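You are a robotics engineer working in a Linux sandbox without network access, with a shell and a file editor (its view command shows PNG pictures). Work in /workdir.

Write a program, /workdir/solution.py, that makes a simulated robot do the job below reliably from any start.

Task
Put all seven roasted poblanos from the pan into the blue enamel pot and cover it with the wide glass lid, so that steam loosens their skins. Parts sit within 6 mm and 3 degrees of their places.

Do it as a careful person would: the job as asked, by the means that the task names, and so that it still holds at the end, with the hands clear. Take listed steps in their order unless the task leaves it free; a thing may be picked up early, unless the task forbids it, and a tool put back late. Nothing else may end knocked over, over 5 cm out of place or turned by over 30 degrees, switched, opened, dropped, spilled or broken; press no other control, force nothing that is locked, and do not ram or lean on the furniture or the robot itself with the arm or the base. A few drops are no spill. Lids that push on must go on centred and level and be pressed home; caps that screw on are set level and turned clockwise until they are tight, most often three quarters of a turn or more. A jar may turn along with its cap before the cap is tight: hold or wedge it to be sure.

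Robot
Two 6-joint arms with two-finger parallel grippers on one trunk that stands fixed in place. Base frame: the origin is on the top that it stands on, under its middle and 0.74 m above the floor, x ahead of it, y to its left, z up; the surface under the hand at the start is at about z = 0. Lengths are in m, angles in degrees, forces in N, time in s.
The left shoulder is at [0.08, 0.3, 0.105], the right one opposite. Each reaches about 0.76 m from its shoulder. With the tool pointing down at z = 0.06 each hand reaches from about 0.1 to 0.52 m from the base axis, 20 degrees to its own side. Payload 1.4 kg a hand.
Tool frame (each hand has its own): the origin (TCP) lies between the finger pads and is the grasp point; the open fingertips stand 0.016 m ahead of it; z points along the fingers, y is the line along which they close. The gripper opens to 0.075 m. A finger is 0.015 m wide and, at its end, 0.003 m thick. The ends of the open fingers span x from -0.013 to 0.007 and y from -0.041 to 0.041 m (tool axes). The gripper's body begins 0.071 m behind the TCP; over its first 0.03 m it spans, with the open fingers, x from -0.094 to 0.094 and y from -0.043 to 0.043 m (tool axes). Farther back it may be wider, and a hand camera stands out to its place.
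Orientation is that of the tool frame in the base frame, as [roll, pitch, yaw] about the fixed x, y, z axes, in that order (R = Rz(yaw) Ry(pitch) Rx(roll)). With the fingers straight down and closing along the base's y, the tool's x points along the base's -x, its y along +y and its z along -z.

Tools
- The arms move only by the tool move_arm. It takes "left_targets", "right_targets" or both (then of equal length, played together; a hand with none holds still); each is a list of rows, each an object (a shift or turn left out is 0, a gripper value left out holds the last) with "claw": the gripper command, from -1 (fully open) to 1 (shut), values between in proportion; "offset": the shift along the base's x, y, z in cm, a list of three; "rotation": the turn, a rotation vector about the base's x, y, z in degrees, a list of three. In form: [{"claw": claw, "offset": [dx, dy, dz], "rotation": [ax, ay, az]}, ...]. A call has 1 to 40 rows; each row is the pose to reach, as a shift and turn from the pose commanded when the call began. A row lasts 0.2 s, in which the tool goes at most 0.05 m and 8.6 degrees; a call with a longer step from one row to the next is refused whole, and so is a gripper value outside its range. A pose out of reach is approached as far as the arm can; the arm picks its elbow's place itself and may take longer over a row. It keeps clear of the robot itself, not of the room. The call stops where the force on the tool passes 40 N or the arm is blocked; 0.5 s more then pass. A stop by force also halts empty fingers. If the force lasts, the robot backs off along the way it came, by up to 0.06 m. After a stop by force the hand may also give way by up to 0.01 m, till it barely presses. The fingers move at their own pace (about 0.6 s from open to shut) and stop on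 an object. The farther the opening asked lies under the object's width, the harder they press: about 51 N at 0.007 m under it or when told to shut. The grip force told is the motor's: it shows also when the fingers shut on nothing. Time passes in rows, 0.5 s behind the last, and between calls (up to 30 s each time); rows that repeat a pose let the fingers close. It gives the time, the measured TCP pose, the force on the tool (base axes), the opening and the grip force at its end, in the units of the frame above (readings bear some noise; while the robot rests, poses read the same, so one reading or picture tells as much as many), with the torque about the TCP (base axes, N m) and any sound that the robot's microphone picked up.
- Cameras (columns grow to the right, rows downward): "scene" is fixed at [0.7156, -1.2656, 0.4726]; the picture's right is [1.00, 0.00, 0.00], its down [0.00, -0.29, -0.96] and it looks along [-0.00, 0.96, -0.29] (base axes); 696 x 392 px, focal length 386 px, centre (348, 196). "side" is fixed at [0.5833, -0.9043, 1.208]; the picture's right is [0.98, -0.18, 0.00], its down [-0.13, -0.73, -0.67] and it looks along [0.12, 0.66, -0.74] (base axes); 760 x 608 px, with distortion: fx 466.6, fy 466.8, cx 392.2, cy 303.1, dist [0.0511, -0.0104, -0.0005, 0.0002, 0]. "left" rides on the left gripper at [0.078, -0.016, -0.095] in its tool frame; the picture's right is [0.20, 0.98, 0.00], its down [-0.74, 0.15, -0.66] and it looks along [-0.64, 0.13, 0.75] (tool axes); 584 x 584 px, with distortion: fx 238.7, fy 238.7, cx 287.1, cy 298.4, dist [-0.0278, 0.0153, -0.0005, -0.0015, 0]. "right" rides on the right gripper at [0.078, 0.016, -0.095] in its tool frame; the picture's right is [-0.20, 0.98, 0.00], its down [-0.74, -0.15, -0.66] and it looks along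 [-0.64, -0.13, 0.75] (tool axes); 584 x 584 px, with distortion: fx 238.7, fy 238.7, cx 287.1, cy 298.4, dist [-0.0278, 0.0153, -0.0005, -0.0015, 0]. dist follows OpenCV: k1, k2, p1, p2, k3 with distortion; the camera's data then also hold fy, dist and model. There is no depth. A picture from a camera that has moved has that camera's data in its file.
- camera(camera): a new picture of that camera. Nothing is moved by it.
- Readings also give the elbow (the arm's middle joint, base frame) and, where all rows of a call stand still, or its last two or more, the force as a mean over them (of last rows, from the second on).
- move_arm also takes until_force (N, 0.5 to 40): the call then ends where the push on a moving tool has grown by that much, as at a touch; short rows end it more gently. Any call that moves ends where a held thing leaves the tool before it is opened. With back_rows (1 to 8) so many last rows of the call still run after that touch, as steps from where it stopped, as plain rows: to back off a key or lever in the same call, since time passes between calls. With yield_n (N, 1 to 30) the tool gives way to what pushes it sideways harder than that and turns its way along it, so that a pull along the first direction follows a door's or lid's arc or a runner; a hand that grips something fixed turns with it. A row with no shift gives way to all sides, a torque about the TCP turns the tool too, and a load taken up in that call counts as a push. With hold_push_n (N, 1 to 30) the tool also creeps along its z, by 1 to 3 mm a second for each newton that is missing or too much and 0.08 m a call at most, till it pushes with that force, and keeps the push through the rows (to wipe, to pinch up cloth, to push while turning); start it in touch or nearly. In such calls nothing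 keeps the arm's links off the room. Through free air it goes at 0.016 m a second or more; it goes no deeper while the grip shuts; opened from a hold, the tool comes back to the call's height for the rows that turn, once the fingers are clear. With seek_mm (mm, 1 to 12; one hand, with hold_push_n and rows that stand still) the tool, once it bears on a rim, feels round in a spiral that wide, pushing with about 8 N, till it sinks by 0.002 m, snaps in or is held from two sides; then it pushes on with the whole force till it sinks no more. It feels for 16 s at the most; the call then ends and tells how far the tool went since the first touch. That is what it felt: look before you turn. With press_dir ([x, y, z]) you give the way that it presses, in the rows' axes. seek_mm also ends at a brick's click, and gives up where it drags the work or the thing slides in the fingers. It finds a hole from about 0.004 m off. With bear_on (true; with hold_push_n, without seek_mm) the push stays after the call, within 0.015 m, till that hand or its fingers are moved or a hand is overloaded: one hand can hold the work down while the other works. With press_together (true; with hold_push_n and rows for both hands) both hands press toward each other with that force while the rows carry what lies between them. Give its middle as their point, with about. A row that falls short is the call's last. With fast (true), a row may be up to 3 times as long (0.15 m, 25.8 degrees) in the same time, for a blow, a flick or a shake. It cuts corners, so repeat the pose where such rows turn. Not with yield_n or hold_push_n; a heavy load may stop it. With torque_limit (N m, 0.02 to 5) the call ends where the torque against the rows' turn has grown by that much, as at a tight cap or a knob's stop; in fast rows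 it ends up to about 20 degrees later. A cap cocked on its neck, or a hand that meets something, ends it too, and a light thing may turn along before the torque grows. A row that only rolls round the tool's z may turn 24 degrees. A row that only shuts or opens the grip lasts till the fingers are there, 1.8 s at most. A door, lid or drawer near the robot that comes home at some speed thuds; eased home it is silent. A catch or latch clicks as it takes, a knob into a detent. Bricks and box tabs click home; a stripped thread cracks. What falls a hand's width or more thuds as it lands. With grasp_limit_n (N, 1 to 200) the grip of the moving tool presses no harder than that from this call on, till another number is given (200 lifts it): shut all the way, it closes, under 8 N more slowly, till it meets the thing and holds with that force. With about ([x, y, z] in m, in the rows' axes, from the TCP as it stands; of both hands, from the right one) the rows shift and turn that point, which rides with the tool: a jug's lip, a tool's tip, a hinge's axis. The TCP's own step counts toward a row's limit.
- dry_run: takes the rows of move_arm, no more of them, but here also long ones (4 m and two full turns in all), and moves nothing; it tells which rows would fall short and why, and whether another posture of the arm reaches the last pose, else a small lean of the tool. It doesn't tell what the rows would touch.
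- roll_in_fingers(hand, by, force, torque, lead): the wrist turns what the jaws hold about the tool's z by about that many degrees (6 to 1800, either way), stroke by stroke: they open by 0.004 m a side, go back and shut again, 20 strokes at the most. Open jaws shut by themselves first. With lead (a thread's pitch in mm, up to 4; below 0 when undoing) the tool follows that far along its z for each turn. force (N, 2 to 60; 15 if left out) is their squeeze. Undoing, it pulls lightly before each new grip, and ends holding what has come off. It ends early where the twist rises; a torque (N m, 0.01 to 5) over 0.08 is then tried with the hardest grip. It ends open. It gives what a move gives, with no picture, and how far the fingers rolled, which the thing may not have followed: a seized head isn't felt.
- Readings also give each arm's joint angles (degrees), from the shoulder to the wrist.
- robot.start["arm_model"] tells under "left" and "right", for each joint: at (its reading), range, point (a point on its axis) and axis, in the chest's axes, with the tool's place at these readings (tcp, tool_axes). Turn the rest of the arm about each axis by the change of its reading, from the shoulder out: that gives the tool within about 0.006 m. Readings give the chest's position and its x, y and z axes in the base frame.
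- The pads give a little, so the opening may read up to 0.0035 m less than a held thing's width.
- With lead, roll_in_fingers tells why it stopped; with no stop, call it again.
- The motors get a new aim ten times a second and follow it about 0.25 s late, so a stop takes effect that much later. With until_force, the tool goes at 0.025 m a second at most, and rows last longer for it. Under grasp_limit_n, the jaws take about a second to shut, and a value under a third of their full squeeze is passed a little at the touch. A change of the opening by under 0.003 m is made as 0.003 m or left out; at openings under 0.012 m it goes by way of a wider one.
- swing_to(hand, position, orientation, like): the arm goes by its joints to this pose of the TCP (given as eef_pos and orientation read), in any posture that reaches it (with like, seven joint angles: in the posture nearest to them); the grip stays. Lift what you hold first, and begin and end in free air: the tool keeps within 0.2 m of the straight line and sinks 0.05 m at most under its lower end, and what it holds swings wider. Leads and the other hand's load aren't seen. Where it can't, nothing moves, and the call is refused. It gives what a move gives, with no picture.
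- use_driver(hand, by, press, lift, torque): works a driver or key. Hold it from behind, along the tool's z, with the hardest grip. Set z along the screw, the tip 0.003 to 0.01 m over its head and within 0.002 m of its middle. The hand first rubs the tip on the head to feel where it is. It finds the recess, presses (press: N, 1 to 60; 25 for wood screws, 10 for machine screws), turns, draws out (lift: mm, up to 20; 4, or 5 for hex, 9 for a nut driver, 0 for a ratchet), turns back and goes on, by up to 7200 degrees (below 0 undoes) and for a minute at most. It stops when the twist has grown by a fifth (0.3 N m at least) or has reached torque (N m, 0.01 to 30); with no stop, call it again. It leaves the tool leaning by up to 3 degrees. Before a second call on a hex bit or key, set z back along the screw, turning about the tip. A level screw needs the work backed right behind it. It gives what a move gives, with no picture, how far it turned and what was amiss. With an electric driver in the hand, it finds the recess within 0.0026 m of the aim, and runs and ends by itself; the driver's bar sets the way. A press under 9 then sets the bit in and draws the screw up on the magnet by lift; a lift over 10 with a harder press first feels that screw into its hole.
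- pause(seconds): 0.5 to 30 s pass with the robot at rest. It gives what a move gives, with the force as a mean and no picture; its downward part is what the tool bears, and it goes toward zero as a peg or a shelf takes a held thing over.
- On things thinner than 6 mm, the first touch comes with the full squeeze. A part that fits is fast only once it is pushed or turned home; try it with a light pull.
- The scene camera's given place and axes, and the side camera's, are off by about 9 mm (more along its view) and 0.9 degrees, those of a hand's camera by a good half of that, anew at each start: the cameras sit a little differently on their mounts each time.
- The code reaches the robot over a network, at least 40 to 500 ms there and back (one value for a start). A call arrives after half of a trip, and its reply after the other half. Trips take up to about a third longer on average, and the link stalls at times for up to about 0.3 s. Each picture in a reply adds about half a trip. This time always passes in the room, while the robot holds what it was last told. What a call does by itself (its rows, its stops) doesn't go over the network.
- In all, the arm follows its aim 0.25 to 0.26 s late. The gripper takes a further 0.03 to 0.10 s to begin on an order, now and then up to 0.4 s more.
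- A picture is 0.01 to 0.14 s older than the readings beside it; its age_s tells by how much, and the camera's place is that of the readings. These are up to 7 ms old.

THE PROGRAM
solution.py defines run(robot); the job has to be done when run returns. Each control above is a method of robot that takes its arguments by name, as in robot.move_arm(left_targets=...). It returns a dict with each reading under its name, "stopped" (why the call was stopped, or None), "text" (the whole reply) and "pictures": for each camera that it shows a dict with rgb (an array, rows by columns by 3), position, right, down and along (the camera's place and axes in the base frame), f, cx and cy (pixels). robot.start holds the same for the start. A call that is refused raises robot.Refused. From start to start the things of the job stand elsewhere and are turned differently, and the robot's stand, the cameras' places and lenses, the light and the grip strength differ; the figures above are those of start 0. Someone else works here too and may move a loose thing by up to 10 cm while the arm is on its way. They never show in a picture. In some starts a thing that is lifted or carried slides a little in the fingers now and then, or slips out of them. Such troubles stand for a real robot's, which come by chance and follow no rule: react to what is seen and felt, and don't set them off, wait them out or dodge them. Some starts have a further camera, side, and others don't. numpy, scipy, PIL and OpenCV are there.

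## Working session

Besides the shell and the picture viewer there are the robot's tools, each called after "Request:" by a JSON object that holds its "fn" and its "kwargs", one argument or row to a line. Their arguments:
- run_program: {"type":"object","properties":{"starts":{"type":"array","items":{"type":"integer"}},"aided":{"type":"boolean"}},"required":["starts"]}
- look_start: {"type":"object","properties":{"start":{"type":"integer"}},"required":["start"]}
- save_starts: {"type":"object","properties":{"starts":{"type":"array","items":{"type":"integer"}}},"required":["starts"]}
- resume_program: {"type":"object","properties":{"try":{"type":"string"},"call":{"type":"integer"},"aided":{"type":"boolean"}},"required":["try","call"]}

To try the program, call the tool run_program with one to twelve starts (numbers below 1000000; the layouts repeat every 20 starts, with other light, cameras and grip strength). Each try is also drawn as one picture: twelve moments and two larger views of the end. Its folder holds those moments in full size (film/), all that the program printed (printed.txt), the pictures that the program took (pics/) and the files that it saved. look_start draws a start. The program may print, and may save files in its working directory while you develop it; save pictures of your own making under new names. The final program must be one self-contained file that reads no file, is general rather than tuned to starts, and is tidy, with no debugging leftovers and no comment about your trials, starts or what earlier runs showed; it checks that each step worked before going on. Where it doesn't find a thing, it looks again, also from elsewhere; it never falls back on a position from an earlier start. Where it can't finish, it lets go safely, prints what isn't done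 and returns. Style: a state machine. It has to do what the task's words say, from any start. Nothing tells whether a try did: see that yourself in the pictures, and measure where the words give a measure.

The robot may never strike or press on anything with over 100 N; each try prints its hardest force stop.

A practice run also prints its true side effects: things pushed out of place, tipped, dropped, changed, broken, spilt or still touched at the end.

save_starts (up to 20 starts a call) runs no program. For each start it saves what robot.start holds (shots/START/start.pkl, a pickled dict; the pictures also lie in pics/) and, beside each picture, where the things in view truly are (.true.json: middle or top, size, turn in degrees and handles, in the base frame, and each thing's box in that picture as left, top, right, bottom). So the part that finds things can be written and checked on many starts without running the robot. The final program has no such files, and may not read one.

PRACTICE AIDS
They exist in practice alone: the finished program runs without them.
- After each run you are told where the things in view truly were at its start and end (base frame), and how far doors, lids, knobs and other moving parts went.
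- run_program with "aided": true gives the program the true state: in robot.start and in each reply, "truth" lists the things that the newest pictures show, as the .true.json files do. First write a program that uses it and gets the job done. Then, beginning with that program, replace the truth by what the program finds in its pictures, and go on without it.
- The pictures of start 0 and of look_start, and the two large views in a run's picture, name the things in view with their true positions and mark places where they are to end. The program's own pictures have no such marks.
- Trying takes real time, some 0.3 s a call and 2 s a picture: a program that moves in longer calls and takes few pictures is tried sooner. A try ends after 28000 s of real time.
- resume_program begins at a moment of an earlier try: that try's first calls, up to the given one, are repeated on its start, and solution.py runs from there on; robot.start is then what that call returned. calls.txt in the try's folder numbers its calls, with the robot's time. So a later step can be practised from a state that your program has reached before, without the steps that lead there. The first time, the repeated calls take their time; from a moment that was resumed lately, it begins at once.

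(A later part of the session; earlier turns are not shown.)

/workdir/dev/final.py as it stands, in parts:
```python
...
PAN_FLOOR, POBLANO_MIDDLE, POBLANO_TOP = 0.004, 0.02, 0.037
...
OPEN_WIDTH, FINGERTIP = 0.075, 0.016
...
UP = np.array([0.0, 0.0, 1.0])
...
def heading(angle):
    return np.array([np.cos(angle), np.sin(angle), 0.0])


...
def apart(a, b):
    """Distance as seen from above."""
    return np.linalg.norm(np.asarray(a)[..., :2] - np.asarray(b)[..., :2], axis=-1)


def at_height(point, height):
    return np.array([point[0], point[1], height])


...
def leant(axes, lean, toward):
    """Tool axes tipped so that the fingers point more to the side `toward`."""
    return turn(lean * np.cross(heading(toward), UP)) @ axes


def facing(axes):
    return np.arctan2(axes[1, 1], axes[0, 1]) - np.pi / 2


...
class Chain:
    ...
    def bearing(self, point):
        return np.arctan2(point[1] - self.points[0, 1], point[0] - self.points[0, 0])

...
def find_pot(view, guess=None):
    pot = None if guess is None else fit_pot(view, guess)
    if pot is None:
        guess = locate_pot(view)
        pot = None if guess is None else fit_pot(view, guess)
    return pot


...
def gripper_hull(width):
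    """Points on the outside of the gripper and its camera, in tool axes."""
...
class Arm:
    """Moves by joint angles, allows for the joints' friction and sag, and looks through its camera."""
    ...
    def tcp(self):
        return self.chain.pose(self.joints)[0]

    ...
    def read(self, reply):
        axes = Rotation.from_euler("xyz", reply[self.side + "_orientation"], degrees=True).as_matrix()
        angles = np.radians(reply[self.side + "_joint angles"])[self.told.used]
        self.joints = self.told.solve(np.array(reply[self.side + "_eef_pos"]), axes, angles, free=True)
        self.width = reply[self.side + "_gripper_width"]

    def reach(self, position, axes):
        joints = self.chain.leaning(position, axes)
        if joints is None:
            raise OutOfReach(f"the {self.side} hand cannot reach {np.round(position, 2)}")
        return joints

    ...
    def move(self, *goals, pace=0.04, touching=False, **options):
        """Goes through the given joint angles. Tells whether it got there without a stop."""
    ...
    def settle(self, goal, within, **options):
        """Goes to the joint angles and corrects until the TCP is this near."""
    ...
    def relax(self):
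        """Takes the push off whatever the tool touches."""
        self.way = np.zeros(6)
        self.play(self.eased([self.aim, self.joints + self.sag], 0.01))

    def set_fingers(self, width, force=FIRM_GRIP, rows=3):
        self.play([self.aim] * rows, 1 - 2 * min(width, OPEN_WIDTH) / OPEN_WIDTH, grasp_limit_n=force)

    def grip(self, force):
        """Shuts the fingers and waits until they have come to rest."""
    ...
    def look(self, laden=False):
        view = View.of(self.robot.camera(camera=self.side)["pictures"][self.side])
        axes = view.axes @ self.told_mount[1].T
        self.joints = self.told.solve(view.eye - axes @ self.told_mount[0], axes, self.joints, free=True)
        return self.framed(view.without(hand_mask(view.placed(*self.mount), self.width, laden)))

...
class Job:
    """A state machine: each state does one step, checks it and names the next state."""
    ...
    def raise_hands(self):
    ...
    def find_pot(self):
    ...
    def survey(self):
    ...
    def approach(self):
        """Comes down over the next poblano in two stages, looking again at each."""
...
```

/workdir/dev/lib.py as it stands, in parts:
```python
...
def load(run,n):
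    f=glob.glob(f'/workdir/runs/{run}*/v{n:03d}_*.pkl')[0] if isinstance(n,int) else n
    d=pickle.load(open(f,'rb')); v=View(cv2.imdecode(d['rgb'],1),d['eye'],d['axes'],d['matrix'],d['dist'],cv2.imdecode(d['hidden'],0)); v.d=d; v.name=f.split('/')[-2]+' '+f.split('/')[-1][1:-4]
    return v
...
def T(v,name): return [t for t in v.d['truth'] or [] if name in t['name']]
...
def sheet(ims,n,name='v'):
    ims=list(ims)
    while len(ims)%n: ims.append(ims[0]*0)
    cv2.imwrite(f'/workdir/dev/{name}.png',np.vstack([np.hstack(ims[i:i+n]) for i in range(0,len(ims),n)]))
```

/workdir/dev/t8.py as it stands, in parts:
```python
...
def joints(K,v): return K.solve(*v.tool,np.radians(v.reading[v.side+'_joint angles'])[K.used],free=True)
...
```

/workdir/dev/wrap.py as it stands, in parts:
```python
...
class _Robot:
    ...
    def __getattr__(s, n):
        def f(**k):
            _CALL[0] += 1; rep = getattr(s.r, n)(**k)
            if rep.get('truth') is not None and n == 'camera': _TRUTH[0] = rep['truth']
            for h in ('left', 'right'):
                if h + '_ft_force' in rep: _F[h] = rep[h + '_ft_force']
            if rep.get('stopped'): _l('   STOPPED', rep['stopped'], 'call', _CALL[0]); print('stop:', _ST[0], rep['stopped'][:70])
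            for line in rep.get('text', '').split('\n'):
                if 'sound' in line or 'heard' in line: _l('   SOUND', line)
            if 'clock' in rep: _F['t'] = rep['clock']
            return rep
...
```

```bash
cd /workdir/runs && for s in 0 1 2 6 7 8; do echo start $s; grep -E "STATE carry |STOPPED" 007_start$s/dev.log | sed -E 's/.* w ([0-9.]+)$/\1/; s/.*STOPPED stopped in row ([0-9]+).*/<SLIP \1>/' | tr '\n' ' '; echo; done; grep -A3 STOPPED 007_start1/dev.log | head -5; cat 007_start1/calls.txt | sed -n 18,30p | cut -c1-200
```

```text
start 0
0.0462 0.0494 0.0494 0.0469 0.0498 0.0469 0.0469 
start 1
0.0495 0.0459 <SLIP 5> 0.0495 0.0459 <SLIP 5> 0.0462 <SLIP 5> 0.0453 <SLIP 9> 0.0495 0.0495 0.0285 0.0429 0.0489 <SLIP 5> 0.0462 <SLIP 20> 
start 2
0.0495 0.0465 0.048 0.0465 0.049 0.049 0.0488 
start 6
0.0486 0.0491 0.0489 0.0478 <SLIP 6> 0.0489 <SLIP 7> 0.0489 <SLIP 16> 0.0494 0.0489 0.05 
start 7
0.049 0.0486 0.0494 0.0464 <SLIP 40> 0.0494 0.049 0.0486 
start 8
0.0463 <SLIP 4> 0.0491 0.0471 <SLIP 5> 0.0491 0.0488 0.0484 0.0468 0.0438 0.0469 
   STOPPED stopped in row 5 (right hand): the held thing left the tool; the commanded pose is now the measured one call 48
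   move r STOP goal [0.368 0.105 0.185] err [ -30.9 -368.3  -90.1] lean 28 roll -37 w 0.03 F [-0.7, -1.0, -2.2] call 48
STATE recover t 113.0 call 48 skewR [ 3.  -1.4  3. ] -0.0093 w 0.03
STATE inspect_pot t 114.7 call 49 skewR [ 3.  -1.4  3. ] -0.0093 w 0.075
--
18 41.9 s camera
19 44.3 s move_arm
20 44.8 s camera
21 47.2 s move_arm
22 49.5 s move_arm
23 51.1 s move_arm
24 54.4 s move_arm
25 55.9 s move_arm
26 61.7 s move_arm
27 62.1 s camera
28 72.3 s move_arm
29 74.0 s move_arm
30 75.9 s move_arm
```

```bash
cd /workdir/dev && python -c "
exec(open('lib.py').read())
v=load('007_start1',15)
print(T(v,'poblano'))
ims=[]
for n in (14,15,23,27):
    v=load('007_start1',n); im=v.rgb[100:400,140:440,::-1].copy(); im=cv2.resize(im,None,fx=1.6,fy=1.6,interpolation=cv2.INTER_CUBIC); ims.append(im)
ims2=[]
for n in range(1,70):
    try: v=load('007_start1',n)
    except: break
    if 'carry' in v.name and 'lid' not in v.name:
        print(v.name, v.d['width'], v.d['tcp'], [(t['centre'],t.get('tilt')) for t in T(v,'poblano') if t['centre'][2]>.1])
        im=v.rgb[100:400,140:440,::-1].copy(); im=cv2.resize(im,None,fx=1.6,fy=1.6,interpolation=cv2.INTER_CUBIC); cv2.putText(im,v.name+' %.4f'%v.d['width'],(3,13),0,.45,(0,255,255),1); ims2.append(im)
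sheet(ims+ims2,4)
"
```

```text
[{'name': 'roasted poblano', 'centre': [0.536, -0.136, 0.021], 'size': [0.033, 0.053, 0.111], 'yaw': -150.0, 'tilt': 90, 'foot_top_z': [0.004, 0.037]}, {'name': 'roasted poblano', 'centre': [0.459, -0.121, 0.021], 'size': [0.033, 0.053, 0.111], 'yaw': 17.0, 'tilt': 90, 'foot_top_z': [0.004, 0.037]}, {'name': 'roasted poblano', 'centre': [0.379, -0.136, 0.021], 'size': [0.033, 0.053, 0.111], 'yaw': -153.0, 'tilt': 90, 'foot_top_z': [0.004, 0.037]}, {'name': 'roasted poblano', 'centre': [0.3, -0.136, 0.021], 'size': [0.033, 0.053, 0.111], 'yaw': -163.0, 'tilt': 90, 'foot_top_z': [0.004, 0.037]}, {'name': 'roasted poblano', 'centre': [0.472, 0.199, 0.021], 'size': [0.033, 0.053, 0.111], 'yaw': -128.0, 'tilt': 90, 'foot_top_z': [0.004, 0.037]}, {'name': 'roasted poblano', 'centre': [0.417, -0.278, 0.021], 'size': [0.033, 0.053, 0.111], 'yaw': -164.0, 'tilt': 90, 'foot_top_z': [0.004, 0.037]}, {'name': 'roasted poblano', 'centre': [0.334, -0.263, 0.021], 'size': [0.033, 0.053, 0.111], 'yaw': 27.0, 'tilt': 90, 'foot_top_z': [0.004, 0.037]}]
007_start1 010_carry 0.0495 [0.3694 0.1138 0.1862] [([0.368, 0.099, 0.175], 110)]
007_start1 020_carry 0.0495 [0.373  0.1034 0.1802] [([0.371, 0.104, 0.183], 67)]
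007_start1 036_carry 0.0495 [0.3736 0.1043 0.1833] [([0.371, 0.108, 0.189], 67)]
007_start1 040_carry 0.0495 [0.3744 0.1087 0.1874] [([0.374, 0.115, 0.196], 64)]
007_start1 044_carry 0.0282 [0.3746 0.1021 0.184 ] [([0.373, 0.1, 0.183], 127)]
007_start1 048_carry 0.0426 [0.3691 0.102  0.183 ] [([0.381, 0.085, 0.189], 88)]
007_start1 056_carry 0.0459 [0.3721 0.1051 0.1759] [([0.372, 0.098, 0.175], 108)]
```

View /workdir/dev/v.png

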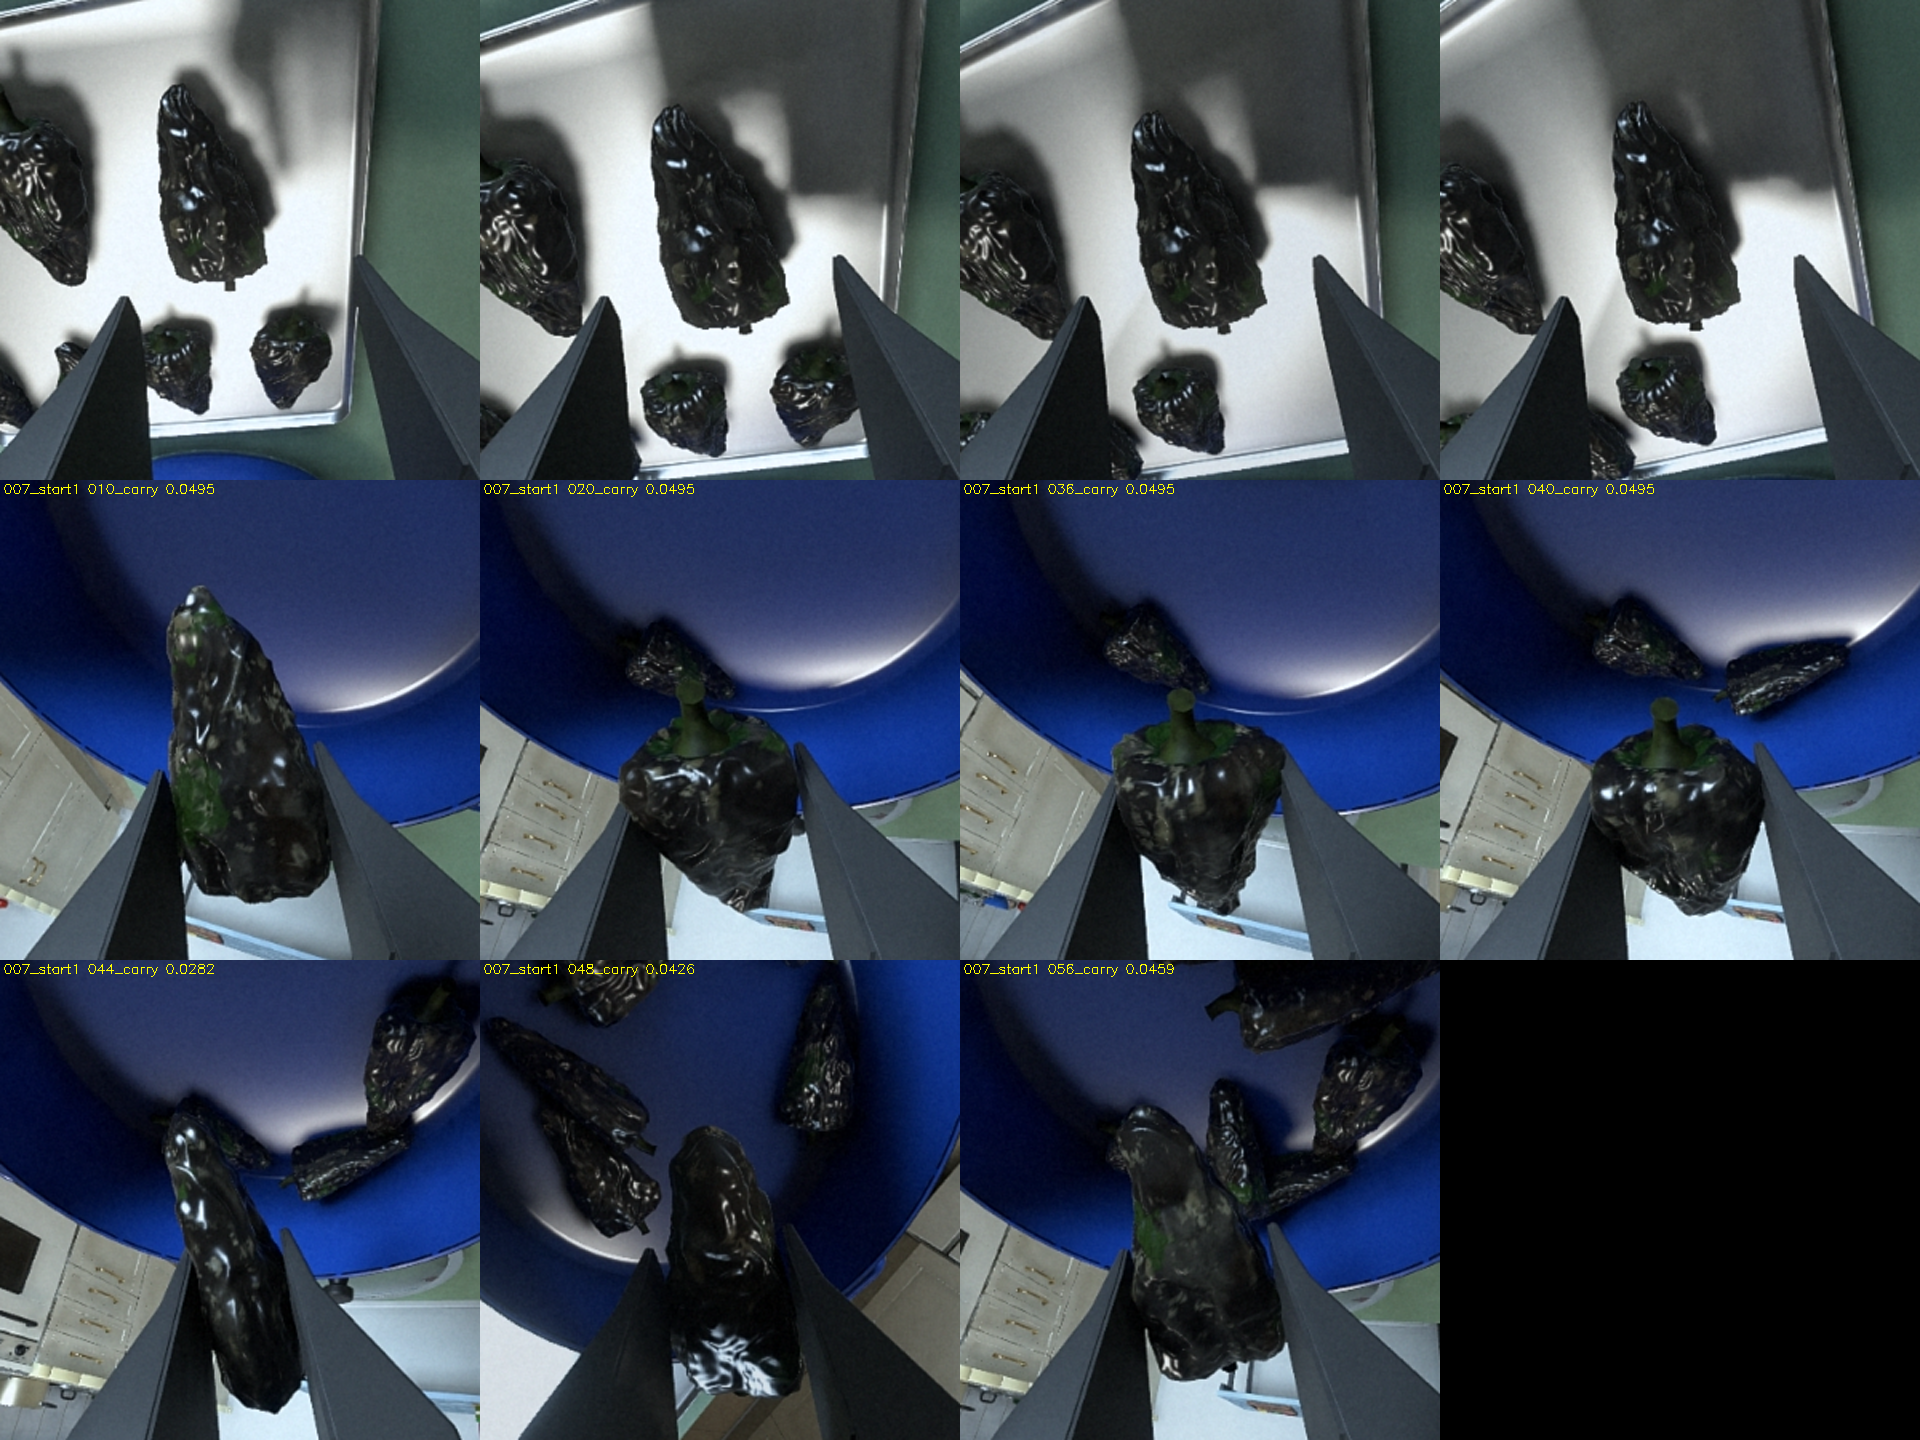

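```bash
cd /workdir && grep -rhi -E "broke|bruis|dent|crush|squash" runs/*/printed.txt runs/*/*.txt runs/*/*.json 2>/dev/null | head; ls runs/007_start1 | grep -v pkl; ls runs/004_start5 | grep -v pkl | head -20; cat runs/004_start5/printed.txt | tail -30 | cut -c1-250
```

```text
calls.txt
dev.log
film
film.png
pics
printed.txt
solution.py
calls.txt
film
film.png
pics
printed.txt
solution.py
-- {'name': 'roasted poblano', 'centre': [0.412, -0.175, 0.021], 'size': [0.033, 0.053, 0.111], 'yaw': 13.0, 'tilt': 90, 'foot_top_z': [0.004, 0.037]} 30
right cmd [ 0.412 -0.175  0.091] err mm [-0.4  2.4  0.6] rot err [ 0.4 -0.6  0.8] F [-5.5, -2.4, -1.6] w 0.075 0.0 stop None [] t 143.4
right cmd [ 0.412 -0.175  0.021] err mm [1.6 3.1 8.6] rot err [ 0.6 -1.1  0.6] F [-0.1, 0.5, 2.0] w 0.075 0.1 stop None [] t 146.2
right cmd [ 0.412 -0.175  0.015] err mm [1.7 3.2 8.9] rot err [ 0.6 -1.1  0.6] F [-0.2, 0.4, 2.3] w 0.075 0.1 stop None [] t 147.6
right cmd [ 0.412 -0.175  0.009] err mm [ 1.8  3.2 12.9] rot err [ 0.6 -1.1  0.6] F [0.4, 1.4, 5.2] w 0.075 0.0 stop None [] t 148.9
right cmd [ 0.412 -0.175  0.003] err mm [ 1.8  3.2 18.5] rot err [ 0.6 -1.1  0.6] F [1.6, 1.5, 10.0] w 0.075 0.0 stop None [] t 150.3
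right cmd [ 0.412 -0.175 -0.003] err mm [ 1.8  3.5 24.2] rot err [ 0.6 -1.1  0.6] F [2.3, 2.1, 13.3] w 0.075 0.1 stop None [] t 151.6
right cmd [ 0.412 -0.175  0.007] err mm [ 1.8  3.3 14.7] rot err [ 0.6 -1.1  0.6] F [-1.8, 0.8, 7.8] w 0.075 0.1 stop None [] t 152.9
right cmd [ 0.412 -0.175  0.007] err mm [-2.   2.  13.4] rot err [ 0.4 -0.   0.3] F [-3.4, -0.4, 5.8] w 0.0429 27.2 stop None [] t 155.7

right cmd [ 0.412 -0.175  0.091] err mm [ -2.7   0.8 -13.4] rot err [-0.4  1.7  0.3] F [0.1, 0.9, -2.5] w 0.0416 26.4 stop None [] t 158.8
[([0.409, -0.178, 0.076], -166.0, 89)]
right cmd [ 0.412 -0.175  0.026] err mm [-0.2  2.8  7.3] rot err [ 0.6 -0.6  0.3] F [1.0, -1.0, 1.7] w 0.0416 25.9 stop None [] t 161.2
right cmd [ 0.412 -0.175  0.026] err mm [0.  2.9 7. ] rot err [ 0.6 -0.6  0.3] F [-0.8, -1.0, 1.8] w 0.0746 0.0 stop None [] t 163.0
right cmd [ 0.412 -0.175  0.091] err mm [ -3.    0.5 -10.2] rot err [-0.4  1.6  0.3] F [-0.2, 0.7, -3.1] w 0.0746 0.0 stop None [] t 164.7
-- {'name': 'roasted poblano', 'centre': [0.488, -0.191, 0.021], 'size': [0.033, 0.053, 0.111], 'yaw': -155.0, 'tilt': 90, 'foot_top_z': [0.004, 0.037]} 50
right cmd [ 0.488 -0.191  0.091] err mm [-0.9  0.8  3.5] rot err [ 0.4 -0.8 -0.8] F [-8.2, -3.0, -1.7] w 0.0746 0.1 stop None [] t 166.2
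right cmd [ 0.488 -0.191  0.021] err mm [ 2.6  2.5 11.9] rot err [ 0.4 -1.  -0.5] F [-0.4, -0.1, 3.0] w 0.0746 0.0 stop None [] t 168.9
right cmd [ 0.488 -0.191  0.015] err mm [ 3.   2.9 13.2] rot err [ 0.5 -1.2 -0.5] F [1.2, 0.1, 2.0] w 0.0746 0.0 stop None [] t 170.3
right cmd [ 0.488 -0.191  0.009] err mm [ 2.3  2.6 13.4] rot err [ 0.5 -1.2 -0.5] F [0.7, -0.3, 2.2] w 0.0746 0.1 stop None [] t 171.6
right cmd [ 0.488 -0.191  0.003] err mm [ 2.5  2.4 18.9] rot err [ 0.5 -1.2 -0.5] F [2.2, 1.8, 7.3] w 0.0746 0.0 stop None [] t 173.0
right cmd [ 0.488 -0.191 -0.003] err mm [ 2.4  2.8 24.6] rot err [ 0.5 -1.3 -0.5] F [4.1, 2.5, 12.4] w 0.0746 0.2 stop None [] t 174.3
right cmd [ 0.488 -0.191  0.007] err mm [ 2.4  2.4 15.1] rot err [ 0.4 -1.3 -0.5] F [0.7, 1.3, 5.9] w 0.0746 0.1 stop None [] t 175.6
right cmd [ 0.488 -0.191  0.007] err mm [-0.6  1.1 14. ] rot err [ 0.  -0.5 -0.3] F [-2.0, 0.0, 4.4] w 0.0293 42.4 stop None [] t 177.4

right cmd [ 0.488 -0.191  0.091] err mm [-3.2  0.4 -8.7] rot err [-0.5  0.9 -0.1] F [-3.5, -0.5, -3.8] w 0.0273 42.5 stop None [] t 180.5
[([0.486, -0.192, 0.081], -162.0, 90)]
right cmd [ 0.488 -0.191  0.026] err mm [-1.3  0.6  2.1] rot err [-0.2 -0.1 -0.1] F [2.0, 0.8, 1.4] w 0.0273 42.2 stop None [] t 183.0
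right cmd [ 0.488 -0.191  0.026] err mm [-1.1  0.5  1.9] rot err [-0.2 -0.1 -0.2] F [1.9, 0.6, 0.7] w 0.075 0.0 stop None [] t 184.9
right cmd [ 0.488 -0.191  0.091] err mm [ 0.4  0.5 -4. ] rot err [-0.2  0.  -0.2] F [-3.6, -2.1, -1.0] w 0.075 0.1 stop None [] t 186.8
```

```bash
cd /workdir && grep -E "^--|w 0.0[1-6]|^\[" runs/004_start5/printed.txt | cut -c1-200 | sed -E "s/'name': 'roasted poblano', //; s/'size'.*'yaw'/yaw/; s/rot err.*F/F/" | awk 'NR<=60'
```

```text
-- {'centre': [0.287, -0.318, 0.021], yaw: 23.0, 'tilt': 90, 'foot_top_z': [0.004, 0.037]} 5
right cmd [ 0.287 -0.318  0.007] err mm [-7.6 -1.8 12.8] F [-1.7, 1.9, 14.4] w 0.0495 4.6 stop None [] t 38.2
right cmd [ 0.287 -0.318  0.091] err mm [-2.1 -0.7 -8.3] F [-0.7, 1.0, -3.1] w 0.0495 4.1 stop None [] t 41.3
[([0.286, -0.318, 0.082], 79.0, 91)]
right cmd [ 0.287 -0.318  0.026] err mm [ 0.6 -0.3  3.6] F [0.8, 1.0, 0.9] w 0.0495 4.1 stop None [] t 43.8
-- {'centre': [0.37, -0.333, 0.021], yaw: -169.0, 'tilt': 90, 'foot_top_z': [0.004, 0.037]} 8
right cmd [ 0.37  -0.333  0.007] err mm [-5.6 -2.2 12.8] F [-0.9, 0.2, 8.0] w 0.0447 7.5 stop None [] t 61.6
right cmd [ 0.37  -0.333  0.091] err mm [ -2.6  -0.1 -10.1] F [0.3, -0.1, -3.0] w 0.0442 5.0 stop None [] t 64.7
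[([0.368, -0.332, 0.08], 39.0, 89)]
right cmd [ 0.37  -0.333  0.026] err mm [ 3.5 -0.1  6.4] F [0.3, 0.6, 1.6] w 0.0442 4.9 stop None [] t 67.2
-- {'centre': [0.456, -0.317, 0.021], yaw: 28.0, 'tilt': 90, 'foot_top_z': [0.004, 0.037]} 12
right cmd [ 0.456 -0.317  0.007] err mm [-1.5 -2.2 13.6] F [1.5, 0.5, 6.8] w 0.048 8.6 stop None [] t 84.9
right cmd [ 0.456 -0.317  0.091] err mm [ -2.8  -0.5 -15.2] F [-1.2, 0.1, -5.2] w 0.048 8.1 stop None [] t 88.0
[([0.453, -0.316, 0.074], 166.0, 91)]
right cmd [ 0.456 -0.317  0.026] err mm [ 0.3 -0.2  7.4] F [-1.3, 0.4, 1.2] w 0.048 8.2 stop None [] t 90.5
-- {'centre': [0.252, -0.191, 0.021], yaw: -168.0, 'tilt': 90, 'foot_top_z': [0.004, 0.037]} 16
right cmd [ 0.252 -0.191  0.007] err mm [-9.7  1.4 12.9] F [-2.4, 0.4, 14.2] w 0.044 14.1 stop None [] t 109.7
right cmd [ 0.252 -0.191  0.091] err mm [-3.  -0.4 -9.3] F [0.6, 0.5, -3.1] w 0.0431 13.8 stop None [] t 112.8
[([0.252, -0.193, 0.081], -32.0, 91)]
right cmd [ 0.252 -0.191  0.026] err mm [0.  2.5 4.1] F [-0.4, 0.1, 1.2] w 0.0431 13.2 stop None [] t 115.2
-- {'centre': [0.332, -0.191, 0.021], yaw: -158.0, 'tilt': 90, 'foot_top_z': [0.004, 0.037]} 22
right cmd [ 0.332 -0.191  0.007] err mm [-5.6 -1.5 13.1] F [-1.7, 0.3, 8.8] w 0.0429 17.6 stop None [] t 132.8
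right cmd [ 0.332 -0.191  0.091] err mm [-3.1 -0.6 -9.2] F [0.6, 0.3, -3.1] w 0.0425 18.5 stop None [] t 135.9
[([0.331, -0.192, 0.081], -14.0, 90)]
right cmd [ 0.332 -0.191  0.026] err mm [0.7 2.9 6.3] F [-0.4, 0.0, 0.9] w 0.0425 17.8 stop None [] t 138.4
-- {'centre': [0.412, -0.175, 0.021], yaw: 13.0, 'tilt': 90, 'foot_top_z': [0.004, 0.037]} 30
right cmd [ 0.412 -0.175  0.007] err mm [-2.   2.  13.4] F [-3.4, -0.4, 5.8] w 0.0429 27.2 stop None [] t 155.7
right cmd [ 0.412 -0.175  0.091] err mm [ -2.7   0.8 -13.4] F [0.1, 0.9, -2.5] w 0.0416 26.4 stop None [] t 158.8
[([0.409, -0.178, 0.076], -166.0, 89)]
right cmd [ 0.412 -0.175  0.026] err mm [-0.2  2.8  7.3] F [1.0, -1.0, 1.7] w 0.0416 25.9 stop None [] t 161.2
-- {'centre': [0.488, -0.191, 0.021], yaw: -155.0, 'tilt': 90, 'foot_top_z': [0.004, 0.037]} 50
right cmd [ 0.488 -0.191  0.007] err mm [-0.6  1.1 14. ] F [-2.0, 0.0, 4.4] w 0.0293 42.4 stop None [] t 177.4
right cmd [ 0.488 -0.191  0.091] err mm [-3.2  0.4 -8.7] F [-3.5, -0.5, -3.8] w 0.0273 42.5 stop None [] t 180.5
[([0.486, -0.192, 0.081], -162.0, 90)]
right cmd [ 0.488 -0.191  0.026] err mm [-1.3  0.6  2.1] F [2.0, 0.8, 1.4] w 0.0273 42.2 stop None [] t 183.0
```

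```bash
cd /workdir/dev && cat > exp1.py <<'EOF'

# ---- experiment
_G = [None]
_read = Arm.read
def _read2(self, reply):
    _read(self, reply); self.gf = reply[self.side + '_grip_force']
Arm.read = _read2
def run(robot):
    global _JOB
    job = _JOB = Job(_Robot(robot)); arm = job.right
    job.raise_hands(); job.find_pot()
    job.level = True
    plan = [(d, F) for F in (5, 8) for d in (-0.014, -0.007, 0.0, 0.007, 0.014)] * 2
    job.survey(); allp = sorted(job.waiting, key=lambda p: p.centre[0])
    for i, (d, F) in enumerate(plan):
        k = i % len(allp)
        job.waiting = [allp[k]]
        if job.approach() != 'grasp': print(i, 'no grasp'); continue
        t = job.target; allp[k] = t
        tr = min([x for x in _TRUTH[0] if 'poblano' in x['name']], key=lambda x: apart(x['centre'], t.centre))
        centre, axes = t.centre + d * heading(t.angle), job.grasp_axes
        floor = PAN_FLOOR - (gripper_hull(OPEN_WIDTH) @ axes[2]).min()
        try:
            arm.settle(arm.reach(at_height(centre, floor + 0.01), axes), 0.004, pace=0.012)
            for depth in (0.006, 0.012, 0.018):
                arm.move(arm.reach(at_height(centre, floor - depth), axes), pace=0.008, touching=True)
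                if arm.tcp[2] > floor - depth + 0.004: break
            arm.relax(); j0 = arm.joints.copy(); p0 = arm.tcp
            arm.grip(F); w0, g0 = arm.width, arm.gf
            ok = arm.move(arm.reach(p0 + 0.07 * UP, axes), pace=0.028)
            res = []
            if ok:
                arm.look(); res.append([(x['tilt'], round(x['centre'][2] - arm.tcp[2], 3)) for x in _TRUTH[0] if 'poblano' in x['name'] and x['centre'][2] > .045])
                b = arm.chain.bearing(p0)
                ok = arm.move(arm.reach(p0 + 0.11 * UP + 0.03 * heading(b), leant(axes, 0.4, b)), pace=0.04) and arm.move(arm.reach(p0 + 0.07 * UP, axes), pace=0.04)
            if ok:
                arm.look(); res.append([(x['tilt'], round(x['centre'][2] - arm.tcp[2], 3)) for x in _TRUTH[0] if 'poblano' in x['name'] and x['centre'][2] > .045])
                w1, g1 = arm.width, arm.gf
                arm.move(arm.reach(p0 + 0.004 * UP, axes), pace=0.02)
            else: w1 = g1 = 0
            print(i, k, 'd %+.0f F%d' % (d * 1000, F), 'stem', 'fwd' if np.cos(t.angle - facing(axes)) > 0 else 'back', 'along(truth) %+.0f' % (1000 * (centre - tr['centre']) @ heading(t.angle)), 'w', w0, w1, 'gf', g0, g1, 'OK' if ok else 'SLIP', res)
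            arm.set_fingers(OPEN_WIDTH)
        except OutOfReach as e: print(e); arm.set_fingers(OPEN_WIDTH)
EOF
sed -i "s/print('stop:', _ST\[0\], rep\['stopped'\]\[:70\])/print('stop:', _ST[0], rep['stopped'][11:52])/" wrap.py
cat final.py wrap.py exp1.py > ../solution.py
```

```text
(no output)
```

Request:
{"fn": "run_program", "kwargs": {
  "starts": [0,1],
  "aided": true
}}

```text
start 0: the program ran to its end; ended at 600 s after 347 calls; force stops 0; side effects: none; picture: runs/008_start0/film.png
truly, at the start (base frame, m): blue enamel pot middle [0.348, -0.022, 0.055], turned 166.0 degrees; roasted poblano middle [0.492, -0.303, 0.021], turned -157.0 degrees; roasted poblano middle [0.416, -0.286, 0.021], turned 11.0 degrees; roasted poblano middle [0.336, -0.298, 0.021], turned -160.0 degrees; roasted poblano middle [0.257, -0.295, 0.021], turned -170.0 degrees; roasted poblano middle [0.456, -0.429, 0.021], turned 26.0 degrees; roasted poblano middle [0.369, -0.441, 0.021], turned -171.0 degrees; roasted poblano middle [0.286, -0.423, 0.021], turned 21.0 degrees; wide glass lid middle [0.373, 0.321, 0.03], turned 94.0 degrees; mill spindle middle [0.255, -0.598, 0.098], turned 90.0 degrees; spindle block middle [0.255, -0.62, 0.019], turned 90.0 degrees; crank washer middle [0.255, -0.648, 0.039], turned 90.0 degrees; clay dish middle [0.11, -0.605, 0.019], turned 90.0 degrees; nylon bush middle [0.195, -0.702, 0.012], turned 90.0 degrees; roasting pan middle [0.373, -0.364, 0.007], turned 88.0 degrees; wing nut middle [0.275, -0.75, 0.01], turned -170.0 degrees
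truly, at the end (base frame, m): blue enamel pot middle [0.348, -0.022, 0.055], turned 166.0 degrees; roasted poblano middle [0.492, -0.307, 0.021], turned -156.0 degrees; roasted poblano middle [0.419, -0.286, 0.021], turned 14.0 degrees; roasted poblano middle [0.336, -0.3, 0.021], turned -159.0 degrees; roasted poblano middle [0.258, -0.304, 0.021], turned -170.0 degrees; roasted poblano middle [0.459, -0.431, 0.021], turned 28.0 degrees; roasted poblano middle [0.369, -0.443, 0.021], turned -168.0 degrees; roasted poblano middle [0.304, -0.42, 0.021], turned 37.0 degrees; wide glass lid middle [0.373, 0.321, 0.03], turned 94.0 degrees; roasting pan middle [0.374, -0.363, 0.007], turned 88.0 degrees; mill spindle middle [0.255, -0.598, 0.098], turned 90.0 degrees; spindle block middle [0.255, -0.62, 0.019], turned 90.0 degrees; crank washer middle [0.255, -0.648, 0.039], turned 90.0 degrees; wing nut middle [0.275, -0.75, 0.01], turned -170.0 degrees; nylon bush middle [0.195, -0.702, 0.012], turned 90.0 degrees; clay dish middle [0.11, -0.605, 0.019], turned 90.0 degrees
 4.5 OK [[(90, np.float64(0.004))], [(90, np.float64(0.004))]]
1 1 d -7 F5 stem back along(truth) -4 w 0.049 0.049 gf 5.6 5.6 OK [[(91, np.float64(0.005))], [(90, np.float64(0.006))]]
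2 2 d +0 F5 stem fwd along(truth) -2 w 0.0466 0.0466 gf 5.8 5.5 OK [[(90, np.float64(0.004))], [(90, np.float64(0.005))]]
3 3 d +7 F5 stem fwd along(truth) +18 w 0.0494 0.0494 gf 6.6 5.9 OK [[(90, np.float64(0.003))], [(91, np.float64(0.004))]]
4 4 d +14 F5 stem fwd along(truth) +26 w 0.0515 0.0493 gf 3.5 8.0 OK [[(158, np.float64(-0.022))], [(157, np.float64(-0.021))]]
5 5 d -14 F8 stem back along(truth) -11 w 0.0437 0.0437 gf 6.3 6.0 OK [[(90, np.float64(0.003))], [(90, np.float64(0.005))]]
stop: approach row 7 (right hand): the held thing left t
6 6 d -7 F8 stem fwd along(truth) -10 w 0.044 0.044 gf 7.8 8.0 OK [[(90, np.float64(0.003))], [(90, np.float64(0.005))]]
7 0 d +0 F8 stem fwd along(truth) +3 w 0.047 0.047 gf 7.3 7.4 OK [[(90, np.float64(0.002))], [(90, np.float64(0.004))]]
8 1 d +7 F8 stem back along(truth) +8 w 0.0499 0.0499 gf 7.5 7.6 OK [[(90, np.float64(0.005))], [(90, np.float64(0.006))]]
9 2 d +14 F8 stem fwd along(truth) +12 w 0.0498 0.0496 gf 5.6 5.4 OK [[(95, np.float64(0.002))], [(95, np.float64(0.003))]]
10 3 d -14 F5 stem fwd along(truth) -5 w 0.0422 0.0422 gf 4.2 3.5 OK [[(90, np.float64(0.003))], [(90, np.float64(0.005))]]
11 4 d -7 F5 stem back along(truth) +9 w 0.0491 0.0491 gf 5.3 5.0 OK [[(90, np.float64(0.002))], [(90, np.float64(0.003))]]
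12 5 d +0 F5 stem back along(truth) +1 w 0.0493 0.0493 gf 5.7 4.6 OK [[(90, np.float64(0.003))], [(95, np.float64(0.004))]]
13 6 d +7 F5 stem fwd along(truth) +8 w 0.0498 0.0498 gf 6.9 7.2 OK [[(90, np.float64(0.002))], [(91, np.float64(0.004))]]
14 0 d +14 F5 stem fwd along(truth) +19 w 0.0494 0.0493 gf 6.0 4.9 OK [[(118, np.float64(-0.016))], [(121, np.float64(-0.015))]]
stop: approach row 7 (right hand): the held thing left t
15 1 d -14 F8 stem back along(truth) -12 w 0.0461 0 gf 5.2 0 SLIP [[(91, np.float64(0.004))]]
16 2 d -7 F8 stem fwd along(truth) -8 w 0.0438 0.0438 gf 7.2 6.5 OK [[(90, np.float64(0.004))], [(90, np.float64(0.005))]]
17 3 d +0 F8 stem fwd along(truth) +10 w 0.0469 0.0469 gf 6.1 6.2 OK [[(91, np.float64(0.003))], [(91, np.float64(0.005))]]
18 4 d +7 F8 stem back along(truth) +21 w 0.0504 0.0504 gf 7.7 7.5 OK [[(90, np.float64(0.003))], [(90, np.float64(0.004))]]
19 5 d +14 F8 stem back along(truth) +15 w 0.0499 0.0499 gf 6.9 6.7 OK [[(90, np.float64(0.003))], [(91, np.float64(0.005))]]

start 1: the program ran to its end; ended at 714 s after 349 calls; force stops 0; side effects: poblano broken; picture: runs/008_start1/film.png
truly, at the start (base frame, m): blue enamel pot middle [0.4, 0.13, 0.055], turned 165.0 degrees; roasted poblano middle [0.536, -0.136, 0.021], turned -155.0 degrees; roasted poblano middle [0.459, -0.121, 0.021], turned 13.0 degrees; roasted poblano middle [0.379, -0.136, 0.021], turned -158.0 degrees; roasted poblano middle [0.3, -0.136, 0.021], turned -168.0 degrees; roasted poblano middle [0.504, -0.262, 0.021], turned 28.0 degrees; roasted poblano middle [0.417, -0.278, 0.021], turned -169.0 degrees; roasted poblano middle [0.334, -0.263, 0.021], turned 23.0 degrees; wide glass lid middle [0.427, 0.466, 0.03],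 turned 90.0 degrees; roasting pan middle [0.419, -0.2, 0.007], turned 90.0 degrees; mill spindle middle [0.305, -0.448, 0.098], turned 90.0 degrees; spindle block middle [0.305, -0.47, 0.019], turned 90.0 degrees; clay dish middle [0.16, -0.455, 0.019], turned 90.0 degrees; nylon bush middle [0.245, -0.552, 0.012], turned 90.0 degrees; feed worm middle [0.255, -0.615, 0.017], turned 90.0 degrees; crank grip middle [0.193, -0.64, 0.021], turned 90.0 degrees
truly, at the end (base frame, m): blue enamel pot middle [0.4, 0.13, 0.055], turned 165.0 degrees; roasted poblano middle [0.536, -0.136, 0.021], turned -151.0 degrees; roasted poblano middle [0.465, -0.113, 0.021], turned 16.0 degrees; roasted poblano middle [0.393, -0.128, 0.018], turned 159.0 degrees; roasted poblano middle [0.312, -0.127, 0.021], turned -160.0 degrees; roasted poblano middle [0.503, -0.262, 0.021], turned 36.0 degrees; roasted poblano middle [0.417, -0.28, 0.021], turned -167.0 degrees; roasted poblano middle [0.334, -0.261, 0.021], turned 33.0 degrees; wide glass lid middle [0.427, 0.466, 0.03], turned 90.0 degrees; roasting pan middle [0.42, -0.201, 0.007], turned 90.0 degrees; mill spindle middle [0.305, -0.448, 0.098], turned 90.0 degrees; spindle block middle [0.305, -0.47, 0.019], turned 90.0 degrees; clay dish middle [0.16, -0.455, 0.019], turned 90.0 degrees; nylon bush middle [0.245, -0.552, 0.012], turned 90.0 degrees; knobbed steaming rack middle [0.315, -0.22, -0.289], turned 90.0 degrees; feed worm middle [0.255, -0.615, 0.017], turned 90.0 degrees
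0 0 d -14 F5 stem back along(truth) -16 w 0.0429 0.0429 gf 5.0 4.7 OK [[(90, np.float64(0.0))], [(89, np.float64(0.001))]]
1 1 d -7 F5 stem fwd along(truth) -0 w 0.0465 0.0465 gf 8.1 8.1 OK [[(90, np.float64(0.001))], [(90, np.float64(0.002))]]
2 2 d +0 F5 stem fwd along(truth) -2 w 0.0729 0.0 gf 4.5 8.9 OK [[], []]
3 3 d +7 F5 stem fwd along(truth) -3 w 0.0486 0.0486 gf 6.0 4.9 OK [[(91, np.float64(0.005))], [(91, np.float64(0.006))]]
4 4 d +14 F5 stem fwd along(truth) +25 w 0.0516 0.0513 gf 3.9 3.3 OK [[(145, np.float64(-0.022))], [(145, np.float64(-0.021))]]
5 5 d -14 F8 stem fwd along(truth) -6 w 0.0447 0.0447 gf 8.0 8.1 OK [[(90, np.float64(0.0))], [(90, np.float64(0.002))]]
6 0 d -7 F8 stem back along(truth) -9 w 0.0477 0.0477 gf 6.6 7.0 OK [[(88, np.float64(-0.002))], [(89, np.float64(-0.002))]]
7 1 d +0 F8 stem fwd along(truth) +5 w 0.0489 0.0489 gf 5.4 5.3 OK [[(90, np.float64(0.001))], [(91, np.float64(0.002))]]
8 2 d +7 F8 stem back along(truth) +15 w 0.0492 0.0492 gf 5.1 5.3 OK [[(95, np.float64(-0.0))], [(95, np.float64(0.001))]]
9 3 d +14 F8 stem fwd along(truth) +7 w 0.0501 0.0501 gf 5.5 5.4 OK [[(91, np.float64(0.005))], [(91, np.float64(0.005))]]
stop: approach row 4 (right hand): the held thing left t
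10 4 d -14 F5 stem fwd along(truth) +6 w 0.0486 0 gf 3.4 0 SLIP []
11 5 d -7 F5 stem fwd along(truth) +4 w 0.0489 0.0489 gf 5.6 4.8 OK [[(90, np.float64(0.0))], [(90, np.float64(0.001))]]
12 0 d +0 F5 stem back along(truth) -4 w 0.0474 0.0474 gf 7.0 6.7 OK [[(90, np.float64(0.001))], [(90, np.float64(0.001))]]
13 1 d +7 F5 stem fwd along(truth) +12 w 0.0498 0.0498 gf 7.2 7.2 OK [[(90, np.float64(0.001))], [(90, np.float64(0.002))]]
14 2 d +14 F5 stem back along(truth) +23 w 0.0501 0.0498 gf 6.3 5.9 OK [[(106, np.float64(-0.005))], [(105, np.float64(-0.004))]]
15 3 d -14 F8 stem fwd along(truth) -22 w 0.0417 0.0417 gf 8.1 8.5 OK [[(90, np.float64(0.005))], [(90, np.float64(0.006))]]
16 4 d -7 F8 stem fwd along(truth) +12 w 0.0489 0.0489 gf 7.2 7.2 OK [[(90, np.float64(-0.001))], [(90, np.float64(-0.0))]]
17 5 d +0 F8 stem fwd along(truth) +9 w 0.0498 0.0498 gf 5.9 6.0 OK [[(90, np.float64(-0.0))], [(91, np.float64(0.001))]]
18 0 d +7 F8 stem back along(truth) +3 w 0.0495 0.0495 gf 4.6 5.4 OK [[(90, np.float64(0.001))], [(90, np.float64(0.001))]]
19 1 d +14 F8 stem fwd along(truth) +20 w 0.0507 0.0507 gf 8.9 8.8 OK [[(90, np.float64(0.001))], [(90, np.float64(0.002))]]
```

```bash
cd /workdir/runs && grep -n "" 008_start1/dev.log | sed -n 50,110p | cut -c1-230
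```

```text
50:   look 13 right
51:      find_poblanos (0.382 -0.136 275 m0.91 s1.0) (0.308 -0.136 260 m0.77 s0.9) (0.458 -0.110 235 m0.73 s1.0) (0.350 -0.242 120 m0.52 s0.7) (0.424 -0.258 265 m0.45 s0.6)
52:   move r ok goal [ 0.382 -0.136  0.067] err [2.3 2.2 3. ] lean 0 roll -62 w 0.075 F [-5.5, -2.7, -1.3] call 46
53:   look 14 right
54:      find_poblanos (0.384 -0.134 275 m0.86 s1.0) (0.526 -0.126 275 m0.72 s0.9) (0.310 -0.136 245 m0.69 s0.8) (0.458 -0.116 80 m0.62 s0.7)
55:   move r ok goal [ 0.384 -0.134  0.03 ] err [-0.7  8.8  5.2] lean 0 roll 105 w 0.075 F [3.5, 2.7, 3.5] call 50
56:   move r ok goal [ 0.384 -0.134  0.03 ] err [-0.2  6.6  4.2] lean 0 roll 105 w 0.075 F [-0.9, 1.6, 4.9] call 51
57:   move r ok goal [ 0.384 -0.134  0.03 ] err [-0.4  6.2  4. ] lean 0 roll 105 w 0.075 F [-0.1, 3.2, 5.7] call 52
58:   move r ok goal [ 0.384 -0.134  0.03 ] err [-0.1  5.5  3.9] lean 0 roll 105 w 0.075 F [-1.3, 2.4, 6.6] call 53
59:   move r ok goal [ 0.384 -0.134  0.014] err [ 0.9  5.9 17.4] lean 0 roll 105 w 0.075 F [-3.1, 1.8, 16.2] call 54
60:   move r ok goal [ 0.386 -0.128  0.103] err [  1.2 -10.8  -7.4] lean 0 roll 106 w 0.0531 F [-1.0, -1.6, -2.6] call 58
61:   look 15 right
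62:   move r ok goal [ 0.412 -0.114  0.143] err [-0.  -5.8 -5.4] lean 23 roll 106 w 0.006 F [2.8, 3.3, 1.9] call 60
63:   move r ok goal [ 0.386 -0.128  0.103] err [-0.9 -3.3 -4.9] lean 0 roll 106 w 0.0 F [-4.9, -2.4, -3.3] call 61
64:   look 16 right
65:   move r ok goal [ 0.386 -0.128  0.037] err [-2.3 -2.3  6.4] lean 0 roll 106 w 0.0 F [1.1, -0.4, 10.6] call 63
66:STATE approach t 147.6 call 64 skewR [ 2.5 -2.7  1.5] -0.0051 w 0.0747
67:   move r ok goal [ 0.402 -0.278  0.105] err [ 4.   1.1 -8.1] lean 0 roll 91 w 0.075 F [0.7, -1.3, 1.7] call 65
68:   look 17 right
69:      find_poblanos (0.414 -0.268 265 m0.92 s1.0) (0.492 -0.244 100 m0.84 s1.0) (0.334 -0.256 105 m0.80 s1.0)
70:   move r ok goal [ 0.414 -0.268  0.067] err [ 0.4 -0.5 -0.9] lean 0 roll 93 w 0.075 F [0.1, -0.9, 2.1] call 67
71:   look 18 right
72:      find_poblanos (0.414 -0.268 265 m0.87 s1.0) (0.492 -0.242 100 m0.82 s1.0) (0.336 -0.256 110 m0.73 s0.8)
73:   move r ok goal [ 0.413 -0.275  0.03 ] err [0.5 0.5 0.3] lean 0 roll 92 w 0.075 F [0.4, 1.3, 1.0] call 69
74:   move r ok goal [ 0.413 -0.275  0.014] err [-0.5 -0.3  0.4] lean 0 roll 92 w 0.075 F [-0.3, 0.2, 2.7] call 70
75:   move r ok goal [ 0.413 -0.275  0.008] err [-0.5 -0.5  6. ] lean 0 roll 92 w 0.075 F [1.7, 0.4, 7.6] call 71
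76:   move r ok goal [ 0.413 -0.275  0.085] err [-0.7 -0.6 -1. ] lean 0 roll 92 w 0.0486 F [0.9, 0.0, -2.9] call 75
77:   look 19 right
78:   move r ok goal [ 0.443 -0.273  0.125] err [-2.  -0.  -1.3] lean 23 roll 92 w 0.0486 F [5.4, 1.1, 1.2] call 77
79:   move r ok goal [ 0.413 -0.275  0.085] err [ 0.1 -1.1 -0.6] lean 0 roll 92 w 0.0486 F [-5.5, -0.7, -2.7] call 78
80:   look 20 right
81:   move r ok goal [ 0.413 -0.275  0.019] err [-0.   0.4 -1.2] lean 0 roll 92 w 0.0486 F [-0.8, -0.8, 1.7] call 80
82:STATE approach t 179.3 call 81 skewR [ 2.5 -2.7  1.5] -0.0051 w 0.0747
83:   move r ok goal [ 0.426 -0.128  0.105] err [0.2 1.1 0.2] lean 0 roll -60 w 0.0747 F [-1.3, -0.3, 0.9] call 82
84:   look 21 right
85:      find_poblanos (0.378 -0.130 170 m0.86 s1.0) (0.460 -0.114 95 m0.79 s1.0) (0.306 -0.136 255 m0.76 s1.0) (0.532 -0.130 275 m0.73 s1.0) (0.512 -0.244 105 m0.46 s0.6)
86:   move r ok goal [ 0.46  -0.114  0.105] err [1.3 0.4 3. ] lean 3 roll -65 w 0.0747 F [-4.8, -3.4, -2.3] call 84
87:   look 22 right
88:      find_poblanos (0.380 -0.130 170 m0.86 s1.0) (0.466 -0.110 95 m0.82 s1.0) (0.538 -0.130 280 m0.79 s1.0) (0.312 -0.136 260 m0.52 s0.8)
89:   move r ok goal [ 0.466 -0.11   0.067] err [0.3 0.1 1.2] lean 0 roll -65 w 0.0747 F [0.2, 0.9, 1.6] call 86
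90:   look 23 right
91:      find_poblanos (0.466 -0.110 95 m0.78 s1.0) (0.380 -0.130 170 m0.74 s1.0) (0.536 -0.128 280 m0.70 s0.9)
92:   move r ok goal [ 0.465 -0.096  0.03 ] err [-0.5  1.7  0.8] lean 0 roll -64 w 0.0747 F [0.2, -0.5, 1.7] call 88
93:   move r ok goal [ 0.465 -0.096  0.014] err [ 0.2 -1.   5.6] lean 0 roll -64 w 0.0747 F [2.2, 1.4, 7.0] call 89
94:   move r ok goal [ 0.465 -0.097  0.09 ] err [ 0.1 -0.7 -2.3] lean 3 roll -64 w 0.0513 F [-0.1, -0.3, -2.8] call 93
95:   look 24 right
96:   move r ok goal [ 0.492 -0.084  0.13 ] err [-2.5 -1.7  0.6] lean 23 roll -64 w 0.0513 F [6.5, 3.9, 1.4] call 95
97:   move r ok goal [ 0.465 -0.097  0.09 ] err [ 0.1 -0.4 -4. ] lean 3 roll -64 w 0.0513 F [-7.5, -3.3, -3.2] call 96
98:   look 25 right
99:   move r ok goal [ 0.465 -0.097  0.024] err [-0.4  0.5  4.7] lean 0 roll -64 w 0.048 F [1.0, 0.9, 6.1] call 98
100:STATE approach t 216.7 call 99 skewR [ 2.5 -2.7  1.5] -0.0051 w 0.075
101:   move r ok goal [ 0.482 -0.256  0.105] err [ 2.  -2.  -4.5] lean 0 roll -84 w 0.075 F [-3.4, -1.0, 0.0] call 100
102:   look 26 right
103:      find_poblanos (0.424 -0.278 260 m0.87 s1.0) (0.504 -0.256 100 m0.87 s1.0) (0.342 -0.260 105 m0.81 s0.9) (0.450 -0.124 90 m0.76 s0.9) (0.530 -0.144 275 m0.72 s1.0)
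104:   move r ok goal [ 0.504 -0.256  0.067] err [0.7 1.6 2.3] lean 0 roll -89 w 0.075 F [-1.6, 0.2, 2.0] call 102
105:   look 27 right
106:      find_poblanos (0.506 -0.254 105 m0.94 s1.0) (0.426 -0.280 260 m0.82 s1.0) (0.532 -0.146 275 m0.71 s1.0) (0.454 -0.120 90 m0.67 s0.9)
107:   move r ok goal [ 0.51  -0.268  0.03 ] err [1.2 0.5 1.6] lean 0 roll -96 w 0.075 F [0.6, 1.3, 1.8] call 104
108:   move r ok goal [ 0.51  -0.268  0.014] err [-1.   0.4  4.2] lean 0 roll -96 w 0.075 F [4.6, 3.3, 7.2] call 105
109:   move r ok goal [ 0.508 -0.266  0.089] err [-0.3  0.2 -1.9] lean 0 roll -96 w 0.0447 F [3.4, 0.4, -1.4] call 109
110:   look 28 right
```

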